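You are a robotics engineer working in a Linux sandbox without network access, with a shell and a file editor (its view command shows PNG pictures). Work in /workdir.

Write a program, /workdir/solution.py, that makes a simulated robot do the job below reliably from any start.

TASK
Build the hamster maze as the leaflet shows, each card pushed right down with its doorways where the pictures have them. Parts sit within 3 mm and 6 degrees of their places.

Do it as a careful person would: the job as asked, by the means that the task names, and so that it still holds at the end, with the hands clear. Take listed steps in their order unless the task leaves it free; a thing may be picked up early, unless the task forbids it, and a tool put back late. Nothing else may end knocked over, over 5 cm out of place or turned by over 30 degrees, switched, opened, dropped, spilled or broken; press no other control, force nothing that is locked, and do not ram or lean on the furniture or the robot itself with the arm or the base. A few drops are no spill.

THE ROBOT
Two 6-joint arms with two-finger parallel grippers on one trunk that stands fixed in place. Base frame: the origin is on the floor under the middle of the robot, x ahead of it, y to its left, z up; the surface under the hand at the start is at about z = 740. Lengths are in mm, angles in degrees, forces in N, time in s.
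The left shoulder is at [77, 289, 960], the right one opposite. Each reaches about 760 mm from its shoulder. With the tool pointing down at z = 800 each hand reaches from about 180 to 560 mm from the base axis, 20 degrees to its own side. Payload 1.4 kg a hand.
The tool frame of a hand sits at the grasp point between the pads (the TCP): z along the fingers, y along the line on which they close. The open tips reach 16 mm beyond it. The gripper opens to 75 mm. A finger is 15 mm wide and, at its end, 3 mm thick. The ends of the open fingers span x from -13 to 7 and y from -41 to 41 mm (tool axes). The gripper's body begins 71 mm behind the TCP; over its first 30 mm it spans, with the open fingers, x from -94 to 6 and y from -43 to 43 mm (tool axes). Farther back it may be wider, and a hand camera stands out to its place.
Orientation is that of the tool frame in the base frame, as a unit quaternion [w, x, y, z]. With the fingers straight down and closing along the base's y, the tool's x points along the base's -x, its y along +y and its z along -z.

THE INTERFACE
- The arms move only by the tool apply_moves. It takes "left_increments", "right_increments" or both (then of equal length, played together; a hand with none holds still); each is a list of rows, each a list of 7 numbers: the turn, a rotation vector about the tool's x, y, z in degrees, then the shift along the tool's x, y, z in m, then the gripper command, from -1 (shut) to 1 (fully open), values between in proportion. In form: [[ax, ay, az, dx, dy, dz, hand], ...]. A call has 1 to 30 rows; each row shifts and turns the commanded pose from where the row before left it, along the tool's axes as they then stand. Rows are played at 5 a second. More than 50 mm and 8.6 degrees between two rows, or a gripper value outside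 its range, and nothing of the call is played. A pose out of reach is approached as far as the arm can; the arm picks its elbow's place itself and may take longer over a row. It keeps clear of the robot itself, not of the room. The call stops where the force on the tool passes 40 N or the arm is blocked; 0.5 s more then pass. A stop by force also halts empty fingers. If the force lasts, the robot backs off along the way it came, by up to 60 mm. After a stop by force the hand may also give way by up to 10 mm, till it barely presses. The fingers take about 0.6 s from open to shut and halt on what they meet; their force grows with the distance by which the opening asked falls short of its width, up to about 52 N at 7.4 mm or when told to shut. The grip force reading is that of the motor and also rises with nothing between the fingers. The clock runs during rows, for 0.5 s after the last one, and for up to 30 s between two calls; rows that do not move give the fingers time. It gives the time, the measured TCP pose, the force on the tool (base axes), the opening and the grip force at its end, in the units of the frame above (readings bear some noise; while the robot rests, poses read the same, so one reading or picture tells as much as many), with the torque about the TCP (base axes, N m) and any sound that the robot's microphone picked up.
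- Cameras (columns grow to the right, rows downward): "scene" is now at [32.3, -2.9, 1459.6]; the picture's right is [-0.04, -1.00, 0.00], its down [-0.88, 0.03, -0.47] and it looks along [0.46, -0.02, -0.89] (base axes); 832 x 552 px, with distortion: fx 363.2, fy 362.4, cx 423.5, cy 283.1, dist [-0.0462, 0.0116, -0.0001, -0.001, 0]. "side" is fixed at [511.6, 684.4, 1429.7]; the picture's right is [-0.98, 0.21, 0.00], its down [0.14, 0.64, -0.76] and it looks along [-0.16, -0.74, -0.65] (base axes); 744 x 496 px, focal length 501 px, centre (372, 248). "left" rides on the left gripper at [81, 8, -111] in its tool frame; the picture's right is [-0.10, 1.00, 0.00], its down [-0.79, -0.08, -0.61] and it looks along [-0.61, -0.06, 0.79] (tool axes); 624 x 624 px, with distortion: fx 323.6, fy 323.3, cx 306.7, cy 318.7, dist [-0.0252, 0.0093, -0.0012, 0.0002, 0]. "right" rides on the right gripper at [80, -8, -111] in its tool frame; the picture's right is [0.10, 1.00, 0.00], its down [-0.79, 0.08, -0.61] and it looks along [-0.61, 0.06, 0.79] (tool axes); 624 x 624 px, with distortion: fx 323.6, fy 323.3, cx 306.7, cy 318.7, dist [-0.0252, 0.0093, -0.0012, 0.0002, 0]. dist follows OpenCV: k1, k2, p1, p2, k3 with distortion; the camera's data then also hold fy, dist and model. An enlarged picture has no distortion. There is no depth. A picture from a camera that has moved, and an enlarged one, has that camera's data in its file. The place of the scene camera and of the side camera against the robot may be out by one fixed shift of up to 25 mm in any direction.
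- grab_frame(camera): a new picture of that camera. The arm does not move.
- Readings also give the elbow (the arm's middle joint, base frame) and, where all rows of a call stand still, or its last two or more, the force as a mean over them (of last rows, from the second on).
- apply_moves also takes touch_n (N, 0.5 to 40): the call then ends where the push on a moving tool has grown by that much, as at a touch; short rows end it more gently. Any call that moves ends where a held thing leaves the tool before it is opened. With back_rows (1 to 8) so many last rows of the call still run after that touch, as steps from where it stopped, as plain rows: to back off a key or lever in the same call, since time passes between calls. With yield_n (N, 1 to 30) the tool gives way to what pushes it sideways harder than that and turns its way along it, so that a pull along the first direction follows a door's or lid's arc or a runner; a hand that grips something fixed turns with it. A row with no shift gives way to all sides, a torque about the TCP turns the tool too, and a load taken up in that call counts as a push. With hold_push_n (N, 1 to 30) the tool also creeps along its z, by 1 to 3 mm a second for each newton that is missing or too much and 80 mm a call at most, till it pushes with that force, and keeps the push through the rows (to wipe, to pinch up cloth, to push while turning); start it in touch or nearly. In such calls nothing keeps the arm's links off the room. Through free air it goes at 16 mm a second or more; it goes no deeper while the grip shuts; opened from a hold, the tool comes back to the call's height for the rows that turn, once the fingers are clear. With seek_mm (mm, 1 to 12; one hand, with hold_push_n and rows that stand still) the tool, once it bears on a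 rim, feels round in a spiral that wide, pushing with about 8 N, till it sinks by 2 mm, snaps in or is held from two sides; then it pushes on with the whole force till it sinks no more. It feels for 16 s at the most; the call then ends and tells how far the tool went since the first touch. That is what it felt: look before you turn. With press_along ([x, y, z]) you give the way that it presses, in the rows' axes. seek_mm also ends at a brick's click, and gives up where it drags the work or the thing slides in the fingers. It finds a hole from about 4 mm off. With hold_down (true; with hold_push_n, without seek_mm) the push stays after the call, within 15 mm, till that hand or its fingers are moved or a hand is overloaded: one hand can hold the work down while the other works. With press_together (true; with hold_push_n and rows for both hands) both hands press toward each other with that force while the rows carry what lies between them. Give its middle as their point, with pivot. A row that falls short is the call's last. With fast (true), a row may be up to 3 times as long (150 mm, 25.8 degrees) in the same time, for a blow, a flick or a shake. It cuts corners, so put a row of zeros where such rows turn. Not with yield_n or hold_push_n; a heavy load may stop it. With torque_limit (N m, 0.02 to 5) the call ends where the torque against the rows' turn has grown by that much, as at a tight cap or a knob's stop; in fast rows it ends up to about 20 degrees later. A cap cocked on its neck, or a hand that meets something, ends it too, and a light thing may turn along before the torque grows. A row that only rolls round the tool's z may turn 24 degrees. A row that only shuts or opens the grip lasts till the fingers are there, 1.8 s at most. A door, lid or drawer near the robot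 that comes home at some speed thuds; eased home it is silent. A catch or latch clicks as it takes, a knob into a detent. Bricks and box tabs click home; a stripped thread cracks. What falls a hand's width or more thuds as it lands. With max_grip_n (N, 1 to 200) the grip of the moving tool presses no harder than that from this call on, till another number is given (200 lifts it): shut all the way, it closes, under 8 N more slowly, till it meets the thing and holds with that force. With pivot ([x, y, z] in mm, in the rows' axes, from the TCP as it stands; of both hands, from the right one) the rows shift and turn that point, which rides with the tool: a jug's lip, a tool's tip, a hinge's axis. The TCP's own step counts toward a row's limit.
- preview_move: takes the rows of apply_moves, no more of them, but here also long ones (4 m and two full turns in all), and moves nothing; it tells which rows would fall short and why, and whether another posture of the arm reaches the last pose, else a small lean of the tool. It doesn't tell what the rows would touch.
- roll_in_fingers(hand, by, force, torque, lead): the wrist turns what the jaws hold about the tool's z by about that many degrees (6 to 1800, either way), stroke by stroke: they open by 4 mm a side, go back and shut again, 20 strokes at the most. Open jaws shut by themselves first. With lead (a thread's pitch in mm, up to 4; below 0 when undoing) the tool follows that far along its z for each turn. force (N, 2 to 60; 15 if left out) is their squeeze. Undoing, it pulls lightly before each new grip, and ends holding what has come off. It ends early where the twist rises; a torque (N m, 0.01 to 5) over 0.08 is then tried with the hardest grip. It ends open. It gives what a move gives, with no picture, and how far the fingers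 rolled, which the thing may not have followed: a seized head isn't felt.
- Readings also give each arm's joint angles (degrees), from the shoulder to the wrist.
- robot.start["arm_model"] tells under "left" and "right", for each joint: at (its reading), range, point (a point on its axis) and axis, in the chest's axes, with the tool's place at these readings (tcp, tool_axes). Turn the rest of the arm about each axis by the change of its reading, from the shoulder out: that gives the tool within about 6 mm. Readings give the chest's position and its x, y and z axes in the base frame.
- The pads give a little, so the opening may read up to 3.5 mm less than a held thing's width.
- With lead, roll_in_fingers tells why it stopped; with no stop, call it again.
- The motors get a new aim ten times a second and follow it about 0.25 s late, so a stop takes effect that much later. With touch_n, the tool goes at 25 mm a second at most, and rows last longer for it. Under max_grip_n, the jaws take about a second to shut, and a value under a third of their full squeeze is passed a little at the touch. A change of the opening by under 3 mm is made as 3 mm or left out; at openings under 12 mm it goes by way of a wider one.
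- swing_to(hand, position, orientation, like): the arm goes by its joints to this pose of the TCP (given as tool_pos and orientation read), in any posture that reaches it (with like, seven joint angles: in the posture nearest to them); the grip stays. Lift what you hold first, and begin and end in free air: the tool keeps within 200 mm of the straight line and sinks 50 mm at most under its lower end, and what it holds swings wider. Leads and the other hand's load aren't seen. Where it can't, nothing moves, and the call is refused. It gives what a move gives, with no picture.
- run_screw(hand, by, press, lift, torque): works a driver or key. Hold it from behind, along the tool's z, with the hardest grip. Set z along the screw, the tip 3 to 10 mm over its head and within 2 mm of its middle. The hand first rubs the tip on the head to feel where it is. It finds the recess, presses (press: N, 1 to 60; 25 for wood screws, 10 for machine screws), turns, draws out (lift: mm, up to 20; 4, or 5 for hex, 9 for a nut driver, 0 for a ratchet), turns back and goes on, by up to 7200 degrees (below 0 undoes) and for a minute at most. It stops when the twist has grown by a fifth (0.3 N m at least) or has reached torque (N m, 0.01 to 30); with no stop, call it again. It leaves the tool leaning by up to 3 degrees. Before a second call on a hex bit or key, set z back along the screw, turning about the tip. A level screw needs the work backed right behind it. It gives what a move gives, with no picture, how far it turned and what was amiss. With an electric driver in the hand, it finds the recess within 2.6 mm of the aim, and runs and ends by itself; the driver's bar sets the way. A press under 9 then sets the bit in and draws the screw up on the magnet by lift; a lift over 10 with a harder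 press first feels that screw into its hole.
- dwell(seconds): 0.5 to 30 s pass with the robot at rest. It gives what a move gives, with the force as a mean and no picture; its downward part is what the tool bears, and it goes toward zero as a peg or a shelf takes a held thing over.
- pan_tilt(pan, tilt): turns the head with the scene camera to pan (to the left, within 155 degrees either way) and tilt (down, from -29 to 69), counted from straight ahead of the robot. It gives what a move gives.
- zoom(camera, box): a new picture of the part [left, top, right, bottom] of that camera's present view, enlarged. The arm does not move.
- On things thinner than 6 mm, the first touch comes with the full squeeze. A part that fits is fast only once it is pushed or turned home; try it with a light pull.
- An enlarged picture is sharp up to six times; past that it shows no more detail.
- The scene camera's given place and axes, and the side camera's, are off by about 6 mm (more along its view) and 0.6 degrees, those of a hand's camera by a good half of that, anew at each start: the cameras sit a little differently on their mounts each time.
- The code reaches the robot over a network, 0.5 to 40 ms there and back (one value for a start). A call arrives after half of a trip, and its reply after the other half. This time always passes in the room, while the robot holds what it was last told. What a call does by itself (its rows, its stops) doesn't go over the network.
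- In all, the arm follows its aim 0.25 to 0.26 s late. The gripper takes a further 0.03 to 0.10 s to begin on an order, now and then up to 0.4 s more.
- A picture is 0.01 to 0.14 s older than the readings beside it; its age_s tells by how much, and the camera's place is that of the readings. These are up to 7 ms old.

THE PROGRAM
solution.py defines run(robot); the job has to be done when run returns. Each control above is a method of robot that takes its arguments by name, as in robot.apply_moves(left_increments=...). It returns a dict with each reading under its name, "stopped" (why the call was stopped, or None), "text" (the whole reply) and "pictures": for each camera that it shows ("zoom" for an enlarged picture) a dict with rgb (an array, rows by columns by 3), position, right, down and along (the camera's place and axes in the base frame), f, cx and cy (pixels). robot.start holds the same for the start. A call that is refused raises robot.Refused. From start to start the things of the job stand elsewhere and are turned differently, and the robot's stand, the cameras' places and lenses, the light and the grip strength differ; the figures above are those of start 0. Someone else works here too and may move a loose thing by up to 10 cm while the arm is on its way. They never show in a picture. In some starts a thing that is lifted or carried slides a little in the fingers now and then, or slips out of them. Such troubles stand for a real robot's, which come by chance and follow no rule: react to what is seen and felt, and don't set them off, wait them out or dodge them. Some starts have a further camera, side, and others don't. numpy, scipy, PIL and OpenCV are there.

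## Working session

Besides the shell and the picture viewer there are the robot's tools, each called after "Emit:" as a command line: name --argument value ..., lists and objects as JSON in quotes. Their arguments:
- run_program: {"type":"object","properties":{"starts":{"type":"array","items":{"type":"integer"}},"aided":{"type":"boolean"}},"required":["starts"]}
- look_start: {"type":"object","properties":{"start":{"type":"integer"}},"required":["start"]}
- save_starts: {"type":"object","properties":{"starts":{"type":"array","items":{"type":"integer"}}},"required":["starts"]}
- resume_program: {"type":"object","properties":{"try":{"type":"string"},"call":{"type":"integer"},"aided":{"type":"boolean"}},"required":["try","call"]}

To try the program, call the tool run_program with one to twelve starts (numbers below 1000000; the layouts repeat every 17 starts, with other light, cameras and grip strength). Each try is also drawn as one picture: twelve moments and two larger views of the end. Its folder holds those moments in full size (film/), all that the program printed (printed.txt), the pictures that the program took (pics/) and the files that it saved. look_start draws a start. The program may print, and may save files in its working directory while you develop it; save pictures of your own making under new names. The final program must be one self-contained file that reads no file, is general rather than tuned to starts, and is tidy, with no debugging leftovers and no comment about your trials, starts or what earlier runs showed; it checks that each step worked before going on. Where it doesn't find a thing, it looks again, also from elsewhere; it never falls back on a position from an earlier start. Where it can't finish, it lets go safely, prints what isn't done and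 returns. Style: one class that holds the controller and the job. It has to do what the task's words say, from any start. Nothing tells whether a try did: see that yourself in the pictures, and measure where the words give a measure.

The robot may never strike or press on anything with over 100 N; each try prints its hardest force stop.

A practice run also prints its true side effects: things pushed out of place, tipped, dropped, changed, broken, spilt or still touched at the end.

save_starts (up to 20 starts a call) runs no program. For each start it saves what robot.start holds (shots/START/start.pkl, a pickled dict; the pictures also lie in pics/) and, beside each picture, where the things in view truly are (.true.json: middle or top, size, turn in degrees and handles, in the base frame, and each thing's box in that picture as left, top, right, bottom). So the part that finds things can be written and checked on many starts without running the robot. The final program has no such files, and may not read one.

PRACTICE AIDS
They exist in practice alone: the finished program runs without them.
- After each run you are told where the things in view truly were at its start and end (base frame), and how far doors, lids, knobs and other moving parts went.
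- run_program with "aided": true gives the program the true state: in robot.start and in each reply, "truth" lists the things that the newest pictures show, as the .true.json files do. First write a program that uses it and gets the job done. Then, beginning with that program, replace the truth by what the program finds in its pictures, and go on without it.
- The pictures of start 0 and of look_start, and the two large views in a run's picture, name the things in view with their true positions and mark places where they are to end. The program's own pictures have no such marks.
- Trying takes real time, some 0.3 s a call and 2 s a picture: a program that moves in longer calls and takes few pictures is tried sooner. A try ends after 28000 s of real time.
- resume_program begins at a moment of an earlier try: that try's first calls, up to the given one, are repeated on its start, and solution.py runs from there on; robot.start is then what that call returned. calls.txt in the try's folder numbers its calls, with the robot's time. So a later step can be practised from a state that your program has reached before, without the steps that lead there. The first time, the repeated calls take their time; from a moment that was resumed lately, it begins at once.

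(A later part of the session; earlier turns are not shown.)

View /tmp/a.png

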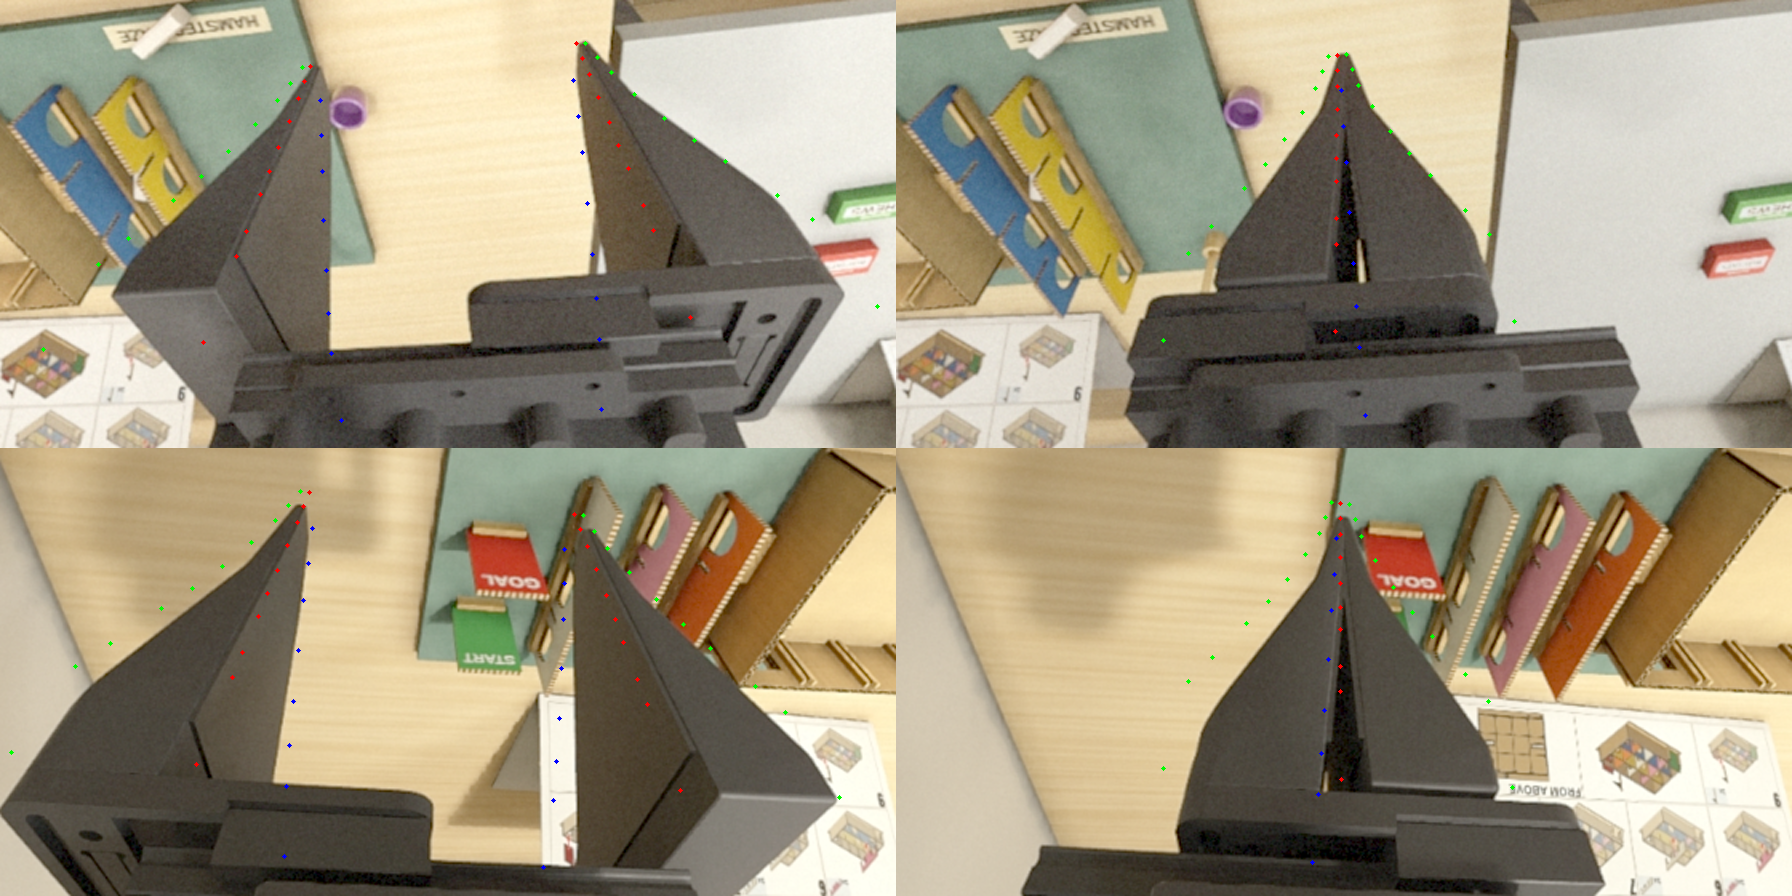

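```bash
cd /workdir; ls; ls dev src runs; cat src/a_geometry.py
```

```text
dev
mont.py
pics
runs
shots
solution.py
src
start0
tab.py
dev:
D.json
D_out.json
__pycache__
calib.py
common.py
fing.pkl
g1.py
kin0.py
kin1.py
lib.py
model0.py
mv0.py
mv1.py
pose3.pkl
pose3b.pkl
t1.py
t2.pkl
t2.py
t3.py
t4.py
t5.py
t6.py
tri.py

runs:
002_start3
003_start3
004_start3
005_start3
006_start3
006_start7
007_start3
007_start7

src:
a_geometry.py
b_model.py
c_vision.py
"""Builds the hamster maze of the leaflet with a two-armed robot.

Lengths are in mm and angles in degrees; a pose is a 4 x 4 matrix. The kit's frame lies on the
board under the middle of the maze, x away from the robot, y to its left, z up. The joint readings
miss the true hand by some degrees, so every fine move is aimed by fitting the kit's edges in
the hand's own picture.
"""
import itertools
from types import SimpleNamespace as Bag

import cv2
import numpy as np
from scipy.spatial.transform import Rotation

# ---------------------------------------------------------------- poses


def turn(vector):
    """Rotation matrix of a rotation vector in degrees."""
    return cv2.Rodrigues(np.radians(np.asarray(vector, float)))[0]


def turn_vector(matrix):
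    return np.degrees(Rotation.from_matrix(matrix[:3, :3]).as_rotvec())


def pose(position=(0, 0, 0), rotation=None):
    result = np.eye(4)
    result[:3, 3] = position
    if rotation is not None:
        result[:3, :3] = rotation
    return result


def shift(x=0.0, y=0.0, z=0.0):
    return pose((x, y, z))


def spin(axis, angle):
    """Pose turned about the x, y or z axis (0, 1, 2)."""
    c, s = np.cos(np.radians(angle)), np.sin(np.radians(angle))
    i, j = (axis + 1) % 3, (axis + 2) % 3
    result = np.eye(4)
    result[i, i], result[i, j], result[j, i], result[j, j] = c, -s, s, c
    return result


def inv(frame):
    return pose(-frame[:3, 3] @ frame[:3, :3], frame[:3, :3].T)


def apply(frame, points):
    return np.asarray(points, float) @ frame[:3, :3].T + frame[:3, 3]


def nudge(step):
    """Pose of a six-vector: shift, then rotation vector."""
    return pose(step[:3], turn(step[3:]))


def gap(frame, other):
    """Six-vector that leads from one pose to the other, in the axes of the first."""
    between = inv(frame) @ other
    return np.r_[between[:3, 3], turn_vector(between)]


def blend(frame, other, share):
    return frame @ nudge(gap(frame, other) * share)


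def size(vector):
    return float(np.linalg.norm(vector))


def unit(vector):
    return np.asarray(vector, float) / np.maximum(np.linalg.norm(vector, axis=-1, keepdims=True), 1e-9)


def heading(frame):
    return np.degrees(np.arctan2(frame[1, 0], frame[0, 0]))


# ---------------------------------------------------------------- the arms

SIDES = {"left": 1, "right": -1}
DOWN = spin(1, 180)
JOINT_LOW = np.array([-148.0, -88, 2, -88, 2, -118])
JOINT_HIGH = np.array([173.0, 118, 175, 88, 178, 118])
UPPER_ARM, FOREARM, FOREARM_RISE, WRIST_DROP = 264.0, 245.0, 60.0, 74.0
WRIST = np.array([-44.0, 0, -166.3])


def links(hand, joints):
    """Poses of the six links, each with its origin on its joint, and of the tool."""
    side = SIDES[hand]
    frames = [shift(60, 300 * side, 960) @ spin(2, -side * joints[0])]
    frames.append(frames[-1] @ shift(20) @ spin(1, joints[1]))
    frames.append(frames[-1] @ shift(z=UPPER_ARM) @ spin(1, joints[2] - 90))
    frames.append(frames[-1] @ shift(FOREARM, 0, FOREARM_RISE) @ spin(1, joints[3] - 90))
    frames.append(frames[-1] @ shift(z=-WRIST_DROP) @ spin(0, side * (joints[4] - 90)))
    frames.append(frames[-1] @ spin(2, side * joints[5]))
    frames.append(frames[-1] @ pose(WRIST) @ DOWN)
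    return frames


def forward(hand, joints):
    return links(hand, joints)[-1]


def inverse(hand, tool):
    """Joint angles for tool poses (any leading shape) and the reach that is left over, in mm."""
    side = SIDES[hand]
    axes = tool[..., :3, :3] @ DOWN[:3, :3]
    wrist = tool[..., :3, 3] - axes @ WRIST - [60, 300 * side, 960]
    azimuth = np.arctan2(wrist[..., 1], wrist[..., 0])
    c, s = np.cos(azimuth)[..., None], np.sin(azimuth)[..., None]
    outward = c * axes[..., 0, :] + s * axes[..., 1, :]
    across = c * axes[..., 1, :] - s * axes[..., 0, :]
    pitch = np.arctan2(outward[..., 2], axes[..., 2, 2])
    sway = np.arcsin(np.clip(-across[..., 2], -1, 1))
    roll = np.arctan2(across[..., 0], across[..., 1])
    out = np.hypot(wrist[..., 0], wrist[..., 1]) - 20 + WRIST_DROP * np.sin(pitch)
    up = wrist[..., 2] + WRIST_DROP * np.cos(pitch)
    fore, span = np.hypot(FOREARM, FOREARM_RISE), np.hypot(out, up)
    bend = np.arccos(np.clip((span**2 - UPPER_ARM**2 - fore**2) / (2 * UPPER_ARM * fore), -1, 1))
    shoulder = np.arctan2(out, up) - np.arctan2(fore * np.sin(bend), UPPER_ARM + fore * np.cos(bend))
    elbow = bend + np.arctan2(FOREARM_RISE, FOREARM)
    angles = [-side * azimuth, shoulder, elbow, pitch + np.pi - shoulder - elbow,
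              np.pi / 2 + side * sway, side * roll]
    return np.degrees(np.stack(angles, -1)), UPPER_ARM + fore - span


def leeway(hand, tool):
    """How far poses are from the arm's limits: mm of reach, with a degree counted as 2 mm."""
    joints, reach = inverse(hand, tool)
    return np.minimum(reach, 2 * np.minimum(joints - JOINT_LOW, JOINT_HIGH - joints).min(-1))
```

```bash
cd /workdir; cat src/b_model.py
```

```text
# ---------------------------------------------------------------- shapes
# A shape has boxes (middles, axes, halves), which hide and block, and edge samples (points, runs,
# radii), which are looked for in pictures. A sample with a radius lies on a cylinder's outline.


def shape(boxes=(), lines=(), spacing=4.0):
    """boxes: (corner, opposite corner[, pose]); lines: (start, end[, radius])."""
    middles, axes, halves, points, runs, radii = [], [], [], [], [], []
    for low, high, *frame in boxes:
        frame = frame[0] if frame else np.eye(4)
        middles.append(apply(frame, np.add(low, high) / 2))
        axes.append(frame[:3, :3])
        halves.append(np.abs(np.subtract(high, low)) / 2)
    for start, end, *radius in lines:
        run = np.subtract(end, start)
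        count = max(1, round(size(run) / spacing))
        points.extend(start + np.outer((np.arange(count) + 0.5) / count, run))
        runs.extend([unit(run)] * count)
        radii.extend((radius or [0]) * count)
    return Bag(middles=np.reshape(middles, (-1, 3)), axes=np.reshape(axes, (-1, 3, 3)),
               halves=np.reshape(halves, (-1, 3)), points=np.reshape(points, (-1, 3)),
               runs=np.reshape(runs, (-1, 3)), radii=np.array(radii, float))


def moved(frame, body):
    return Bag(middles=apply(frame, body.middles), axes=frame[:3, :3] @ body.axes, halves=body.halves,
               points=apply(frame, body.points), runs=body.runs @ frame[:3, :3].T, radii=body.radii)


def joined(bodies):
    bodies = [shape(), *bodies]
    return Bag(**{key: np.concatenate([vars(body)[key] for body in bodies]) for key in vars(bodies[0])})


def chain(corners):
    return list(zip(corners, corners[1:]))


def rectangle(x0, x1, y0, y1, z):
    return chain([(x0, y0, z), (x1, y0, z), (x1, y1, z), (x0, y1, z), (x0, y0, z)])


def circle(x, y, radius, z, count=24):
    angles = np.linspace(0, 2 * np.pi, count + 1)
    return chain([(x + radius * np.cos(a), y + radius * np.sin(a), z) for a in angles])


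def block_lines(low, high):
    (x0, y0, z0), (x1, y1, z1) = low, high
    uprights = [((x, y, z0), (x, y, z1)) for x in (x0, x1) for y in (y0, y1)]
    return rectangle(x0, x1, y0, y1, z0) + rectangle(x0, x1, y0, y1, z1) + uprights


def blocks(boxes):
    return shape(boxes, [line for box in boxes for line in block_lines(*box)])


def post(x, y, radius, z0, z1):
    """An upright cylinder: boxes within it, and its outline."""
    a, b = radius * np.cos(np.radians(15)), radius * np.sin(np.radians(15))
    boxes = [((-a, -b, z0), (a, b, z1), shift(x, y) @ spin(2, angle)) for angle in range(0, 180, 30)]
    return shape(boxes, [((x, y, z0), (x, y, z1), side * radius) for side in (1, -1)], 3)


FLOOR, WALL_TOP, TABLE = 6.0, 62.0, -17.0
SOCKET = (104.5, -30.0)
RING = (62.0, -93.0)


def maze_shape():
    boxes = [((-114, -127, 0), (114, 127, FLOOR))]
    lines = rectangle(-95.6, 95.6, -126.6, 126.6, WALL_TOP) + rectangle(-91.5, 91.5, -122.4, 122.4, WALL_TOP)
    lines += rectangle(-91, 91, -122, 122, FLOOR) + block_lines(*boxes[0])
    lines += circle(*RING, 19.15, 9.55) + circle(*RING, 16.65, 9.55)
    lines += circle(*SOCKET, 8.2, 33.5, 12) + circle(*SOCKET, 5.6, 33.5, 12)
    rails = []
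    for s in (1, -1):
        boxes += [((s * 91, -127, FLOOR), (s * 96, 127, WALL_TOP)), ((-96, s * 122, FLOOR), (96, s * 127, WALL_TOP))]
        lines += rectangle(-10, 10, s * 67, s * 119, 9.55) + rectangle(-6.7, 6.7, s * 70.3, s * 115.7, 9.55)
        for t in (1, -1):
            ribs = [((s * 91, y + t * 2.35, FLOOR), (s * 85, y + t * 6.45, 55)) for y in (-62, 0, 62)]
            ribs += [((x + t * 2.35, s * 122, FLOOR), (x + t * 6.45, s * 116, 55)) for x in (-31, 31)]
            lines += [line for rib in ribs for line in block_lines(*rib)[8:]]
            for y in (-62, 0, 62):
                lines += rectangle(s * 91, s * 85, y + t * 4.1, y + t * 6.45, 60)
            for x in (-31, 31):
                lines += rectangle(x + t * 4.1, x + t * 6.45, s * 122, s * 116, 60)
            boxes += [(low, (*high[:2], 60)) for low, high in ribs]
            boxes += [((t * 6.7, s * 67, FLOOR), (t * 10, s * 119, 9.55)),
                      ((-10, s * 93 + t * 22.7, FLOOR), (10, s * 93 + t * 26, 9.55)),
                      ((s * 96, t * 25 - s * 93, FLOOR), (s * 101, t * 30 - s * 93, 54))]
            rails.append(((s * 101, t * 19.5 - s * 93, FLOOR), (s * 105, t * 30 - s * 93, 54)))
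    return joined([shape(boxes, lines), blocks(rails), post(*SOCKET, 8.2, FLOOR, 33.5)])


def board_shape():
    boxes = []
    for s in (1, -1):
        boxes += [((s * 114.7, -24, 0), (s * 126.5, 24, 9.6)), ((-24, s * 127.7, 0), (24, s * 139.4, 9.6))]
        boxes += [((-100, y + s * 2.4, 0), (130, y + s * 7.4, 10.5)) for y in (190, 252)]
        boxes += [((-50, y + s * 2.4, 0), (120, y + s * 7.4, 10.5)) for y in (-180, -232, -284)]
        boxes += [((x + s * 2.4, -365, 0), (x + s * 7.4, -325, 10.5)) for x in (0, 75)]
    lines = rectangle(-150, 150, -390, 390, 0) + rectangle(-145, -127, 250, 370, 0) + circle(100, 345, 10.4, 20.2, 12)
    return joined([shape([((-150, -390, TABLE), (150, 390, 0))], lines), blocks(boxes), post(100, 345, 10.4, 0, 20.2)])


def card_shape(half, height, doors=(), top_slits=(), low_slits=()):
    """A card with its origin in the middle of its lower edge, x along it and z up."""
    lower = [[(x - 18, 0)] + [(x - 18 * np.cos(a), 18 + 18 * np.sin(a)) for a in np.linspace(0, np.pi, 13)]
             + [(x + 18, 0)] for x in doors]
    lower += [[(x - 2.5, 0), (x - 2.5, 28.3), (x + 2.5, 28.3), (x + 2.5, 0)] for x in low_slits]
    upper = [[(x + 4, height), (x + 2.5, height - 4), (x + 2.5, 27.5), (x - 2.5, 27.5), (x - 2.5, height - 4),
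              (x - 4, height)] for x in sorted(top_slits, reverse=True)]
    corners = [(-half, 0), *sum(sorted(lower), []), (half, 0), (half, height), *sum(upper, []),
               (-half, height), (-half, 0)]
    lines = [line for y in (-2, 2) for line in chain([(x, y, z) for x, z in corners])]
    lines += [((x, -2, z), (x, 2, z)) for x in (-half, half) for z in (0, height)]
    return shape([((-half, -2, 0), (half, 2, height))], lines)


def hurdle_shape():
    profile = [(-6, 0), (6, 0), (6, 15), (3.5, 18), (-3.5, 18), (-6, 15), (-6, 0)]
    lines = [line for x in (-22, 22) for line in chain([(x, y, z) for y, z in profile])]
    lines += [((-22, y, z), (22, y, z)) for y, z in profile[1:]]
    for y, x in itertools.product((-6.1, 6.1), (-14.5, 0, 14.5)):
        lines += chain([(x - 4, y, 1), (x - 4, y, 14), (x + 4, y, 14), (x + 4, y, 1)])
    return shape([((-22, -6, 0), (22, 6, 15)), ((-22, -3.5, 0), (22, 3.5, 18)), ((-22, -4.8, 0), (22, 4.8, 16.5))],
                 lines, 2.5)


def cup_shape():
    lines = circle(0, 0, 15.3, 21, 36) + circle(0, 0, 12.4, 22, 36) + circle(0, 0, 15.3, 0.3, 36)
    return joined([post(0, 0, 15.3, 0.5, 21), shape(lines=lines)])


def flag_shape():
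    pennant = shape([((4, -0.5, 92), (22, 0.5, 106)), ((22, -0.5, 97), (40, 0.5, 101))],
                    chain([(4, 0, 112), (40, 0, 99), (4, 0, 86)]), 3)
    return joined([post(0, 0, 4, 0, 115), pennant, shape(lines=circle(0, 0, 4, 0.3, 8))])


# A finger's outline from its tip upward: z, x of its back, thickness. Its front lies at x = 7.
FINGER = np.array([(16, -5, 2.5), (8, -12, 4), (0, -19, 5.5), (-10, -29, 8.5), (-20, -39, 12), (-28, -48, 15.5),
                   (-35, -57, 19), (-45, -77, 24), (-51, -94, 27), (-68, -94, 27)])
PALM = [((-94, -45, -87), (7, 45, -62)), ((-94, -29, -150), (-14, 29, -87))]
CAMERA_MOUNT = [((-14, -10, -128), (72, 10, -118)), ((70, -22, -138), (102, 22, -104))]


def hand_shape(width):
    boxes = [((back, s * width / 2, z0), (7, s * (width / 2 + thick), z1))
             for s in (1, -1) for (z0, _, _), (z1, back, thick) in zip(FINGER, FINGER[1:])]
    return shape(boxes + PALM)


def hand_points(width):
    """Points on the skin of the hand, in its tool frame."""
    lines = [line for box in PALM + CAMERA_MOUNT for line in block_lines(*box)]
    fingers = []
    for s in (1, -1):
        rings = [[(x, s * (width / 2 + depth), z) for x, depth in ((7, 0), (7, thick), (back, thick), (back, 0), (7, 0))]
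                 for z, back, thick in FINGER]
        fingers += [line for rail in list(zip(*rings))[:4] for line in chain(rail)]
        fingers += chain(rings[0]) + [(ring[1], ring[2]) for ring in rings[1:-1:2]]
    return np.vstack([shape(lines=fingers, spacing=6).points, shape(lines=lines, spacing=16).points])


def arm_shape(hand, joints):
    frames = links(hand, joints)
    return shape([((-50, -50, -40), (50, 50, 310), frames[1]), ((-40, -45, -10), (290, 45, 105), frames[2]),
                  ((-45, -45, -110), (75, 45, 40), frames[3])] + [(*box, frames[6]) for box in CAMERA_MOUNT])


def distances(points, body):
    """Distance of each point from the nearest box of a shape, below zero inside one."""
    flat = points.reshape(-1, 3)
    result = np.full(len(flat), 1e3)
    low, high = flat.min(0) - 30, flat.max(0) + 30
    extents = np.einsum("nij,nj->ni", np.abs(body.axes), body.halves)
    for k in np.nonzero(((body.middles + extents > low) & (body.middles - extents < high)).all(1))[0]:
        over = np.abs((flat - body.middles[k]) @ body.axes[k]) - body.halves[k]
        outside = np.maximum(over, 0)
        distance = np.sqrt(np.einsum("ij,ij->i", outside, outside))
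        inside = distance == 0
        distance[inside] = over[inside].max(1)
        np.minimum(result, distance, out=result)
    return result.reshape(points.shape[:-1])


def hidden(eye, points, body, grow=-0.15):
    """Which points a shape hides from the eye."""
    result = np.zeros(len(points), bool)
    rays = (points - eye).T
    with np.errstate(divide="ignore", invalid="ignore"):
        for middle, axes, half in zip(body.middles, body.axes, body.halves + grow):
            origin, slope = ((eye - middle) @ axes)[:, None], 1 / (axes.T @ rays)
            first, second = (-half[:, None] - origin) * slope, (half[:, None] - origin) * slope
            enter, leave = np.minimum(first, second).max(0), np.maximum(first, second).min(0)
            result |= (enter < leave) & (enter < 1) & (leave > 0)
    return result
```

```bash
cd /workdir; cat src/c_vision.py; cat dev/lib.py; cat dev/mv1.py; cat dev/t3.py; cat dev/t6.py
```

```text
# ---------------------------------------------------------------- pictures


def make_view(picture):
    """A picture with its lens; camera is the camera's pose, and screen what stands in its way."""
    left, _, right = np.linalg.svd(np.transpose([picture["right"], picture["down"], picture["along"]]))
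    rgb = np.asarray(picture["rgb"], np.float32)
    return Bag(rgb=rgb, smooth=cv2.GaussianBlur(rgb, (0, 0), 0.7), camera=pose(picture["position"], left @ right),
               focal=np.array([picture["f"], picture.get("fy", picture["f"])]), screen=shape(),
               centre=np.array([picture["cx"], picture["cy"]]), lens=np.array(picture.get("dist", [0] * 5), float))


def pixels(view, local):
    """Pixels of points given in the camera's axes."""
    depth = np.maximum(local[..., 2], 1e-3)
    x, y = np.clip(local[..., 0] / depth, -2, 2), np.clip(local[..., 1] / depth, -2, 2)
    k1, k2, p1, p2, k3 = view.lens
    r = x * x + y * y
    gain = 1 + r * (k1 + r * (k2 + r * k3))
    bent = [x * gain + 2 * p1 * x * y + p2 * (r + 2 * x * x), y * gain + p1 * (r + 2 * y * y) + 2 * p2 * x * y]
    return np.stack(bent, -1) * view.focal + view.centre


def project(view, points):
    return pixels(view, apply(inv(view.camera), points))


def rays(view, spots):
    matrix = np.array([[view.focal[0], 0, view.centre[0]], [0, view.focal[1], view.centre[1]], [0, 0, 1]])
    flat = cv2.undistortPoints(np.reshape(spots, (-1, 1, 2)).astype(float), matrix, view.lens)[:, 0]
    return unit(np.c_[flat, np.ones(len(flat))] @ view.camera[:3, :3].T)


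def on_level(view, spots, z):
    """Where the rays through pixels meet a level plane."""
    eye, along = view.camera[:3, 3], rays(view, spots)
    return eye + along * ((z - eye[2]) / np.minimum(along[:, 2], -1e-3))[:, None]


def within(view, spots, margin=4):
    return ((spots > margin) & (spots < np.array(view.rgb.shape[1::-1]) - 1 - margin)).all(-1)


def sample(image, spots):
    """Values of an image between its pixels."""
    flat = spots.reshape(-1, 2).astype(np.float32)
    padded = np.resize(flat, (len(flat) // 1024 + 1, 1024, 2))
    values = cv2.remap(image, padded, None, cv2.INTER_LINEAR, borderMode=cv2.BORDER_REPLICATE)
    return values.reshape(-1, *image.shape[2:])[:len(flat)].reshape(spots.shape[:-1] + image.shape[2:])


def in_sight(view, body, frame, limit=1500):
    """Edge samples of a shape at a pose that the view shows: points and runs in the shape's frame."""
    eye = apply(inv(frame), view.camera[:3, 3])
    sight = unit(body.points - eye)
    across = np.cross(body.runs, sight)
    points = body.points + unit(across) * body.radii[:, None]
    chosen = np.nonzero(within(view, project(view, apply(frame, points))) & (np.linalg.norm(across, axis=1) > 0.2))[0]
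    chosen = chosen[~hidden(view.camera[:3, 3], apply(frame, points[chosen]), view.screen, 0)]
    chosen = chosen[~hidden(eye, points[chosen], body)]
    if len(chosen) > limit:
        chosen = chosen[np.linspace(0, len(chosen) - 1, limit).astype(int)]
    return points[chosen], body.runs[chosen]


def traces(view, frame, points, runs):
    """Pixels of edge samples, and the normals of their edges in the picture."""
    spots = project(view, apply(frame, points))
    along = unit(project(view, apply(frame, points + runs * 0.5)) - spots)
    return spots, along[:, ::-1] * [1, -1]


def find_steps(view, spots, normals, reach):
    """Offsets along the normals to the likeliest step in colour, and how clear each is (0 to 1)."""
    offsets = np.arange(-np.ceil(reach) - 2, np.ceil(reach) + 2.1, 0.5 if reach < 5 else 1)
    step = offsets[1] - offsets[0]
    grid = (spots[:, None, None] + normals[:, None, None] * offsets[:, None, None]
            + (normals[:, ::-1] * [1, -1])[:, None, None] * np.arange(-2, 3)[:, None])
    profile = sample(view.smooth, grid).mean(2)
    span = round(1 / step)
    change = profile[:, 2 * span:] - profile[:, :-2 * span]
    level = (profile[:, 2 * span:] + profile[:, :-2 * span]).mean(2) / 2
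    strength = np.linalg.norm(change, axis=2) / np.sqrt(level + 15)
    offsets = offsets[span + 1:-span - 1]
    before, here, after = strength[:, :-2], strength[:, 1:-1], strength[:, 2:]
    peaks = (here > before) & (here >= after) & (np.abs(offsets) <= reach)
    clear = peaks * np.clip((here - 0.5) / 2.5, 0, 1)
    best = np.argmax(clear * here**0.3 * np.exp(-(offsets / reach)**2), 1)
    rows = np.arange(len(spots))
    before, here, after = before[rows, best], here[rows, best], after[rows, best]
    fine = np.clip((before - after) / (2 * (before + after - 2 * here) - 1e-9), -0.5, 0.5)
    return offsets[best] + fine * step, clear[rows, best]


def fit_edges(views, body, start, spread, reaches, pivot=(0, 0, 0), limit=1500):
    """Fit a shape's pose to the edges in pictures.

    spread is the doubt about the starting pose (three shifts, three turns about the pivot, in the shape's
    axes), and reaches are the search widths in pixels, round by round. Gives the pose, the share and
    number of edge samples that were found in place, and the doubt that is left.
    """
    anchor, step = start @ pose(pivot), np.zeros(6)
    prior = np.diag(1 / np.square(spread))
    frame, seen, last = start, [], np.full(6, np.inf)
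    for reach in reaches:
        if np.abs(step - last).max() > 1:
            seen, last = [in_sight(view, body, frame, limit) for view in views], step.copy()
        slopes, misses, weights = [np.zeros((0, 6))], [np.zeros(0)], [np.zeros(0)]
        trials = [anchor @ nudge(step + 0.01 * axis) @ inv(pose(pivot)) for axis in np.eye(6)]
        for view, (points, runs) in zip(views, seen):
            if len(points):
                spots, normals = traces(view, frame, points, runs)
                offsets, clear = find_steps(view, spots, normals, reach)
                moves = np.array([project(view, apply(trial, points)) - spots for trial in trials])
                slopes.append(np.einsum("knj,nj->nk", moves, normals) / 0.01)
                misses.append(offsets)
                weights.append(clear)
        slopes, misses, weights = np.vstack(slopes), np.concatenate(misses), np.concatenate(weights)
        change, scale = np.zeros(6), max(0.5, reach / 4)
        for width in (3 * scale, 2 * scale, scale, scale):
            trust = weights / (1 + ((misses - slopes @ change) / width)**2)**2 / (2 * scale)**2
            normal = slopes.T @ (slopes * trust[:, None]) + prior
            change = np.linalg.solve(normal, slopes.T @ (trust * misses) - prior @ step)
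        step = step + change
        frame = anchor @ nudge(step) @ inv(pose(pivot))
    found = np.minimum(1, 2 * weights) * (np.abs(misses - slopes @ change) < 1)
    return Bag(pose=frame, share=found.sum() / max(1, len(found)), count=found.sum(), step=step,
               doubt=np.sqrt(np.diag(np.linalg.inv(normal))))


def edge_maps(view, width):
    """For six directions of the normal, how near each pixel lies to such an edge (1 on it)."""
    dx, dy = (cv2.Sobel(view.smooth, cv2.CV_32F, *order) / 4 for order in ((1, 0), (0, 1)))
    xx, xy, yy = (cv2.blur((a * b).sum(2), (5, 5)) for a, b in ((dx, dx), (dx, dy), (dy, dy)))
    direction = np.arctan2(2 * xy, xx - yy) / 2
    strong = np.hypot(2 * xy, xx - yy) / (view.smooth.mean(2) + 15) > 4
    maps = []
    for k in range(6):
        aligned = np.cos(2 * (direction - k * np.pi / 6)) > 0.6
        distance = cv2.distanceTransform((~(strong & aligned)).astype(np.uint8), cv2.DIST_L2, 3)
        maps.append(np.exp(-(np.minimum(distance, 50) / width)**2))
    return np.array(maps)


def rank_poses(view, body, start, trials, width):
    """Trial poses near a start, ordered by how well the shape's edges then meet the picture's."""
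    points, runs = in_sight(view, body, start, 350)
    if not len(points):
        return [start]
    normals = traces(view, start, points, runs)[1]
    bins = np.round(np.arctan2(normals[:, 1], normals[:, 0]) / (np.pi / 6)).astype(int) % 6
    maps = edge_maps(view, width)
    local = inv(view.camera) @ np.array(trials)
    spots = pixels(view, points @ local[:, :3, :3].transpose(0, 2, 1) + local[:, None, :3, 3])
    inside = within(view, spots, 0)
    column, row = np.moveaxis(np.where(inside[..., None], np.round(spots), 0).astype(int), -1, 0)
    scores = np.where(inside, maps[bins, row, column], 0.3).mean(1)
    return [trials[k] for k in np.argsort(-scores)]


def board_green(rgb):
    red, green, blue = np.moveaxis(rgb + 4, -1, 0)
    return (green > 1.04 * red) & (green > 0.98 * blue) & (blue > 0.55 * green) & (green < 2 * red) & (green > 25)

import glob,pickle,json,time,sys
for _f in sorted(glob.glob('/workdir/src/[a-y]_*.py')): exec(compile(open(_f).read(),_f,'exec'))
np.set_printoptions(precision=2,suppress=True,linewidth=190)
def loadpic(path):
    path=path.replace('.png','').replace('.json','')
    d=json.load(open(path+'.json'));d['rgb']=cv2.imread(path+'.png')[:,:,::-1].copy()
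    return d
LAY=[(373,-40),(373,60),(473,10),(423,10),(373,-40),(473,60),(473,110),(423,10),(373,60),(523,-40),(373,110),(473,-40),(373,160),(423,60),(423,110),(423,160),(423,160)]
def overlay(view,body,frame,im=None,col=(255,0,255),k=1):
    if im is None: im=cv2.resize(view.rgb[:,:,::-1].astype(np.uint8),None,fx=k,fy=k,interpolation=cv2.INTER_CUBIC)
    P,T=in_sight(view,body,frame,9999)
    if len(P):
      for a,b in zip(project(view,apply(frame,P-T*.7)),project(view,apply(frame,P+T*.7))): cv2.line(im,tuple((((a+.5)*k-.5)*16).astype(int)),tuple((((b+.5)*k-.5)*16).astype(int)),col,1,16,4)
    return im
def sheet(ims,n,path='/tmp/a.png',w=None):
    if w: ims=[cv2.resize(i,(w,round(w*ims[0].shape[0]/ims[0].shape[1])),interpolation=cv2.INTER_AREA) for i in ims]
    ims=list(ims)+[np.zeros_like(ims[0])]*(-len(ims)%n)
    cv2.imwrite(path,np.vstack([np.hstack(ims[i:i+n]) for i in range(0,len(ims),n)]))
def rpose(r,h):
    q=r[h+'_orientation'];return pose(r[h+'_tool_pos'],Rotation.from_quat([*q[1:],q[0]]).as_matrix())
def fullkit():
    L=[maze_shape(),board_shape()]
    for y,d in((190,(-93,31,93)),(252,(-93,-31,93))): L.append(moved(shift(15,y),card_shape(121,56,d,(-62,0,62))))
    for y,d in((-180,(-62,)),(-232,(-62,62)),(-284,(0,62))): L.append(moved(shift(35,y),card_shape(90,56,d,(),(-31,31))))
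    for x in(0,75): L.append(moved(shift(x,-345)@spin(2,-90),card_shape(24,76)))
    L.append(moved(shift(100,345)@spin(2,-90),flag_shape()))
    return joined(L)
def coarse(v,K,F,pivot):
    eye=v.camera
    g=np.arange(-7.5,7.6,1.25)
    tr=[eye@nudge(np.array([0,0,0,a,b,c]))@inv(eye)@F for a in g for b in g for c in np.arange(-6,6.1,2)]
    rk=rank_poses(v,K,F,tr,5);best=None;used=[]
    for T in rk:
        if any(np.abs(gap(T,U)[3:]).max()<1.5 for U in used): continue
        used.append(T)
        f=fit_edges([v],K,T,[15,15,15,3,3,3],[14,10,7,5,3,2,2],apply(inv(F),pivot),700)
        if best is None or f.share>best.share: best=f;best.n=len(used)
        if len(used)>=5 or best.share>.6: break
    return best
from lib import *
class Mv:
    def __init__(s,robot):
        s.robot=robot;s.cmd={h:rpose(robot.start,h) for h in('left','right')};s.g={'left':1,'right':1};s.log=[]
    def path(s,h,poses,g=None,**kw):
        if g is not None: s.g[h]=g
        rows=[];c=s.cmd[h]
        for T in poses:
            d=gap(c,T);rows.append([*map(float,d[3:]),*map(float,d[:3]/1000),s.g[h]]);c=T
        for i in range(0,len(rows),30): r=s.robot.apply_moves(**{h+'_increments':rows[i:i+30]},**kw)
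        s.cmd[h]=c;s.r=r
        if r['stopped']: print('STOP',r['stopped'])
        return r
    def go(s,h,T,g=None,step=35,still=0,**kw):
        d=gap(s.cmd[h],T);n=int(max(1,np.ceil(size(d[:3])/step),np.ceil(size(d[3:])/7)))
        return s.path(h,[blend(s.cmd[h],T,(i+1)/n) for i in range(n)]+[T]*still,g,**kw)
    def q(s,h): return np.delete(s.r[h+'_joint angles'],2)
    def snap(s,h,tag=''):
        r=s.robot.grab_frame(camera=h);p=r['pictures'][h]
        s.log.append(dict(h=h,tag=tag,cmd=s.cmd[h],T=rpose(s.r,h),q=s.q(h),w=s.r[h+'_gripper_width'],pic=p,F=s.r[h+'_force']))
from lib import *
from scipy.optimize import least_squares
out=pickle.load(open('t2.pkl','rb'))
def grav(h,q):
    fr=links(h,q);sd=SIDES[h]
    ax=[-sd*fr[0][:3,2],fr[1][:3,1],fr[2][:3,1],fr[3][:3,1],sd*fr[4][:3,0],sd*fr[5][:3,2]]
    ms=[(1,1.47,(0,0,132)),(2,.98,(122,0,54)),(3,.47,(0,0,-55)),(4,.4,(0,0,0)),(5,.7,(0,0,-75))]
    return np.array([sum(m*np.cross(apply(fr[k],c)-fr[j][:3,3],[0,0,-9.81e-3])@ax[j] for k,m,c in ms if k>=j) for j in range(6)])
for s in out:
  for h in SIDES:
    L=[e for e in out[s] if e['h']==h and e['share']>.55]
    M=np.mean([gap(np.eye(4),inv(e['T'])@e['cam']) for e in L],0);M=nudge(M)
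    for e in L: e['g']=grav(h,e['q']);e['lag']=inverse(h,e['cmd'])[0]-e['q']
    print(s,h,len(L),'fk vs reading',np.std([gap(forward(h,e['q']),e['T']) for e in L],0),np.mean([gap(forward(h,e['q']),e['T']) for e in L],0))
    print('raw',np.mean([gap(e['T'],e['true']@inv(M)) for e in L],0),np.std([gap(e['T'],e['true']@inv(M)) for e in L],0))
    for name,use in(('off',(0,0,0)),('off+grav',(1,0,0)),('off+grav+back',(1,1,0)),('all+base',(1,1,1))):
        def res(x):
            R=[gap(e['true']@inv(M),nudge(x[24:30]*use[2])@forward(h,e['q']+x[:6]+use[0]*x[12:18]*e['g']+use[1]*x[18:24]*np.tanh(e['lag']*3))@nudge(x[6:12]))*[1,1,1,3,3,3] for e in L]
            return np.r_[np.ravel(R),x*.05]
        r=least_squares(res,np.zeros(30),loss='soft_l1');R=r.fun[:-30].reshape(-1,6)/[1,1,1,3,3,3]
        print('  ',name,R.std(0))
        if name in('off+grav+back','all+base'): print(r.x.reshape(5,6))
from lib import *
log=pickle.load(open('../runs/006_start7/log.pkl','rb'));ims=[];keep=[]
for s in(3,7):
  log=pickle.load(open(f'../runs/006_start{s}/log.pkl','rb'));keep+=[dict(e,s=s) for e in log if e['tag']=='fing']
pickle.dump(keep,open('fing.pkl','wb'))
for e in keep:
    if e['s']==3 and e['w']!=37.5 and abs(e['w']-37.5)>5:
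        im=e['pic']['rgb'][240:520,30:590,::-1];im=(255*(im/255.)**.55).astype(np.uint8)
        v=make_view(e['pic']);print(e['h'],e['w'],gap(np.eye(4),inv(e['T'])@v.camera))
        im=cv2.resize(im,None,fx=1.6,fy=1.6,interpolation=cv2.INTER_CUBIC)
        for s in(1,-1):
            for z,b,t in FINGER:
                for P,c in(((7,s*e['w']/2,z),(0,0,255)),((7,s*(e['w']/2+t),z),(0,255,0)),((b,s*e['w']/2,z),(255,0,0))):
                    u=(project(v,apply(e['T'],P))-[30,240])*1.6;cv2.circle(im,tuple(u.astype(int)),2,c,-1)
        ims.append(im)
sheet(ims,2)
```

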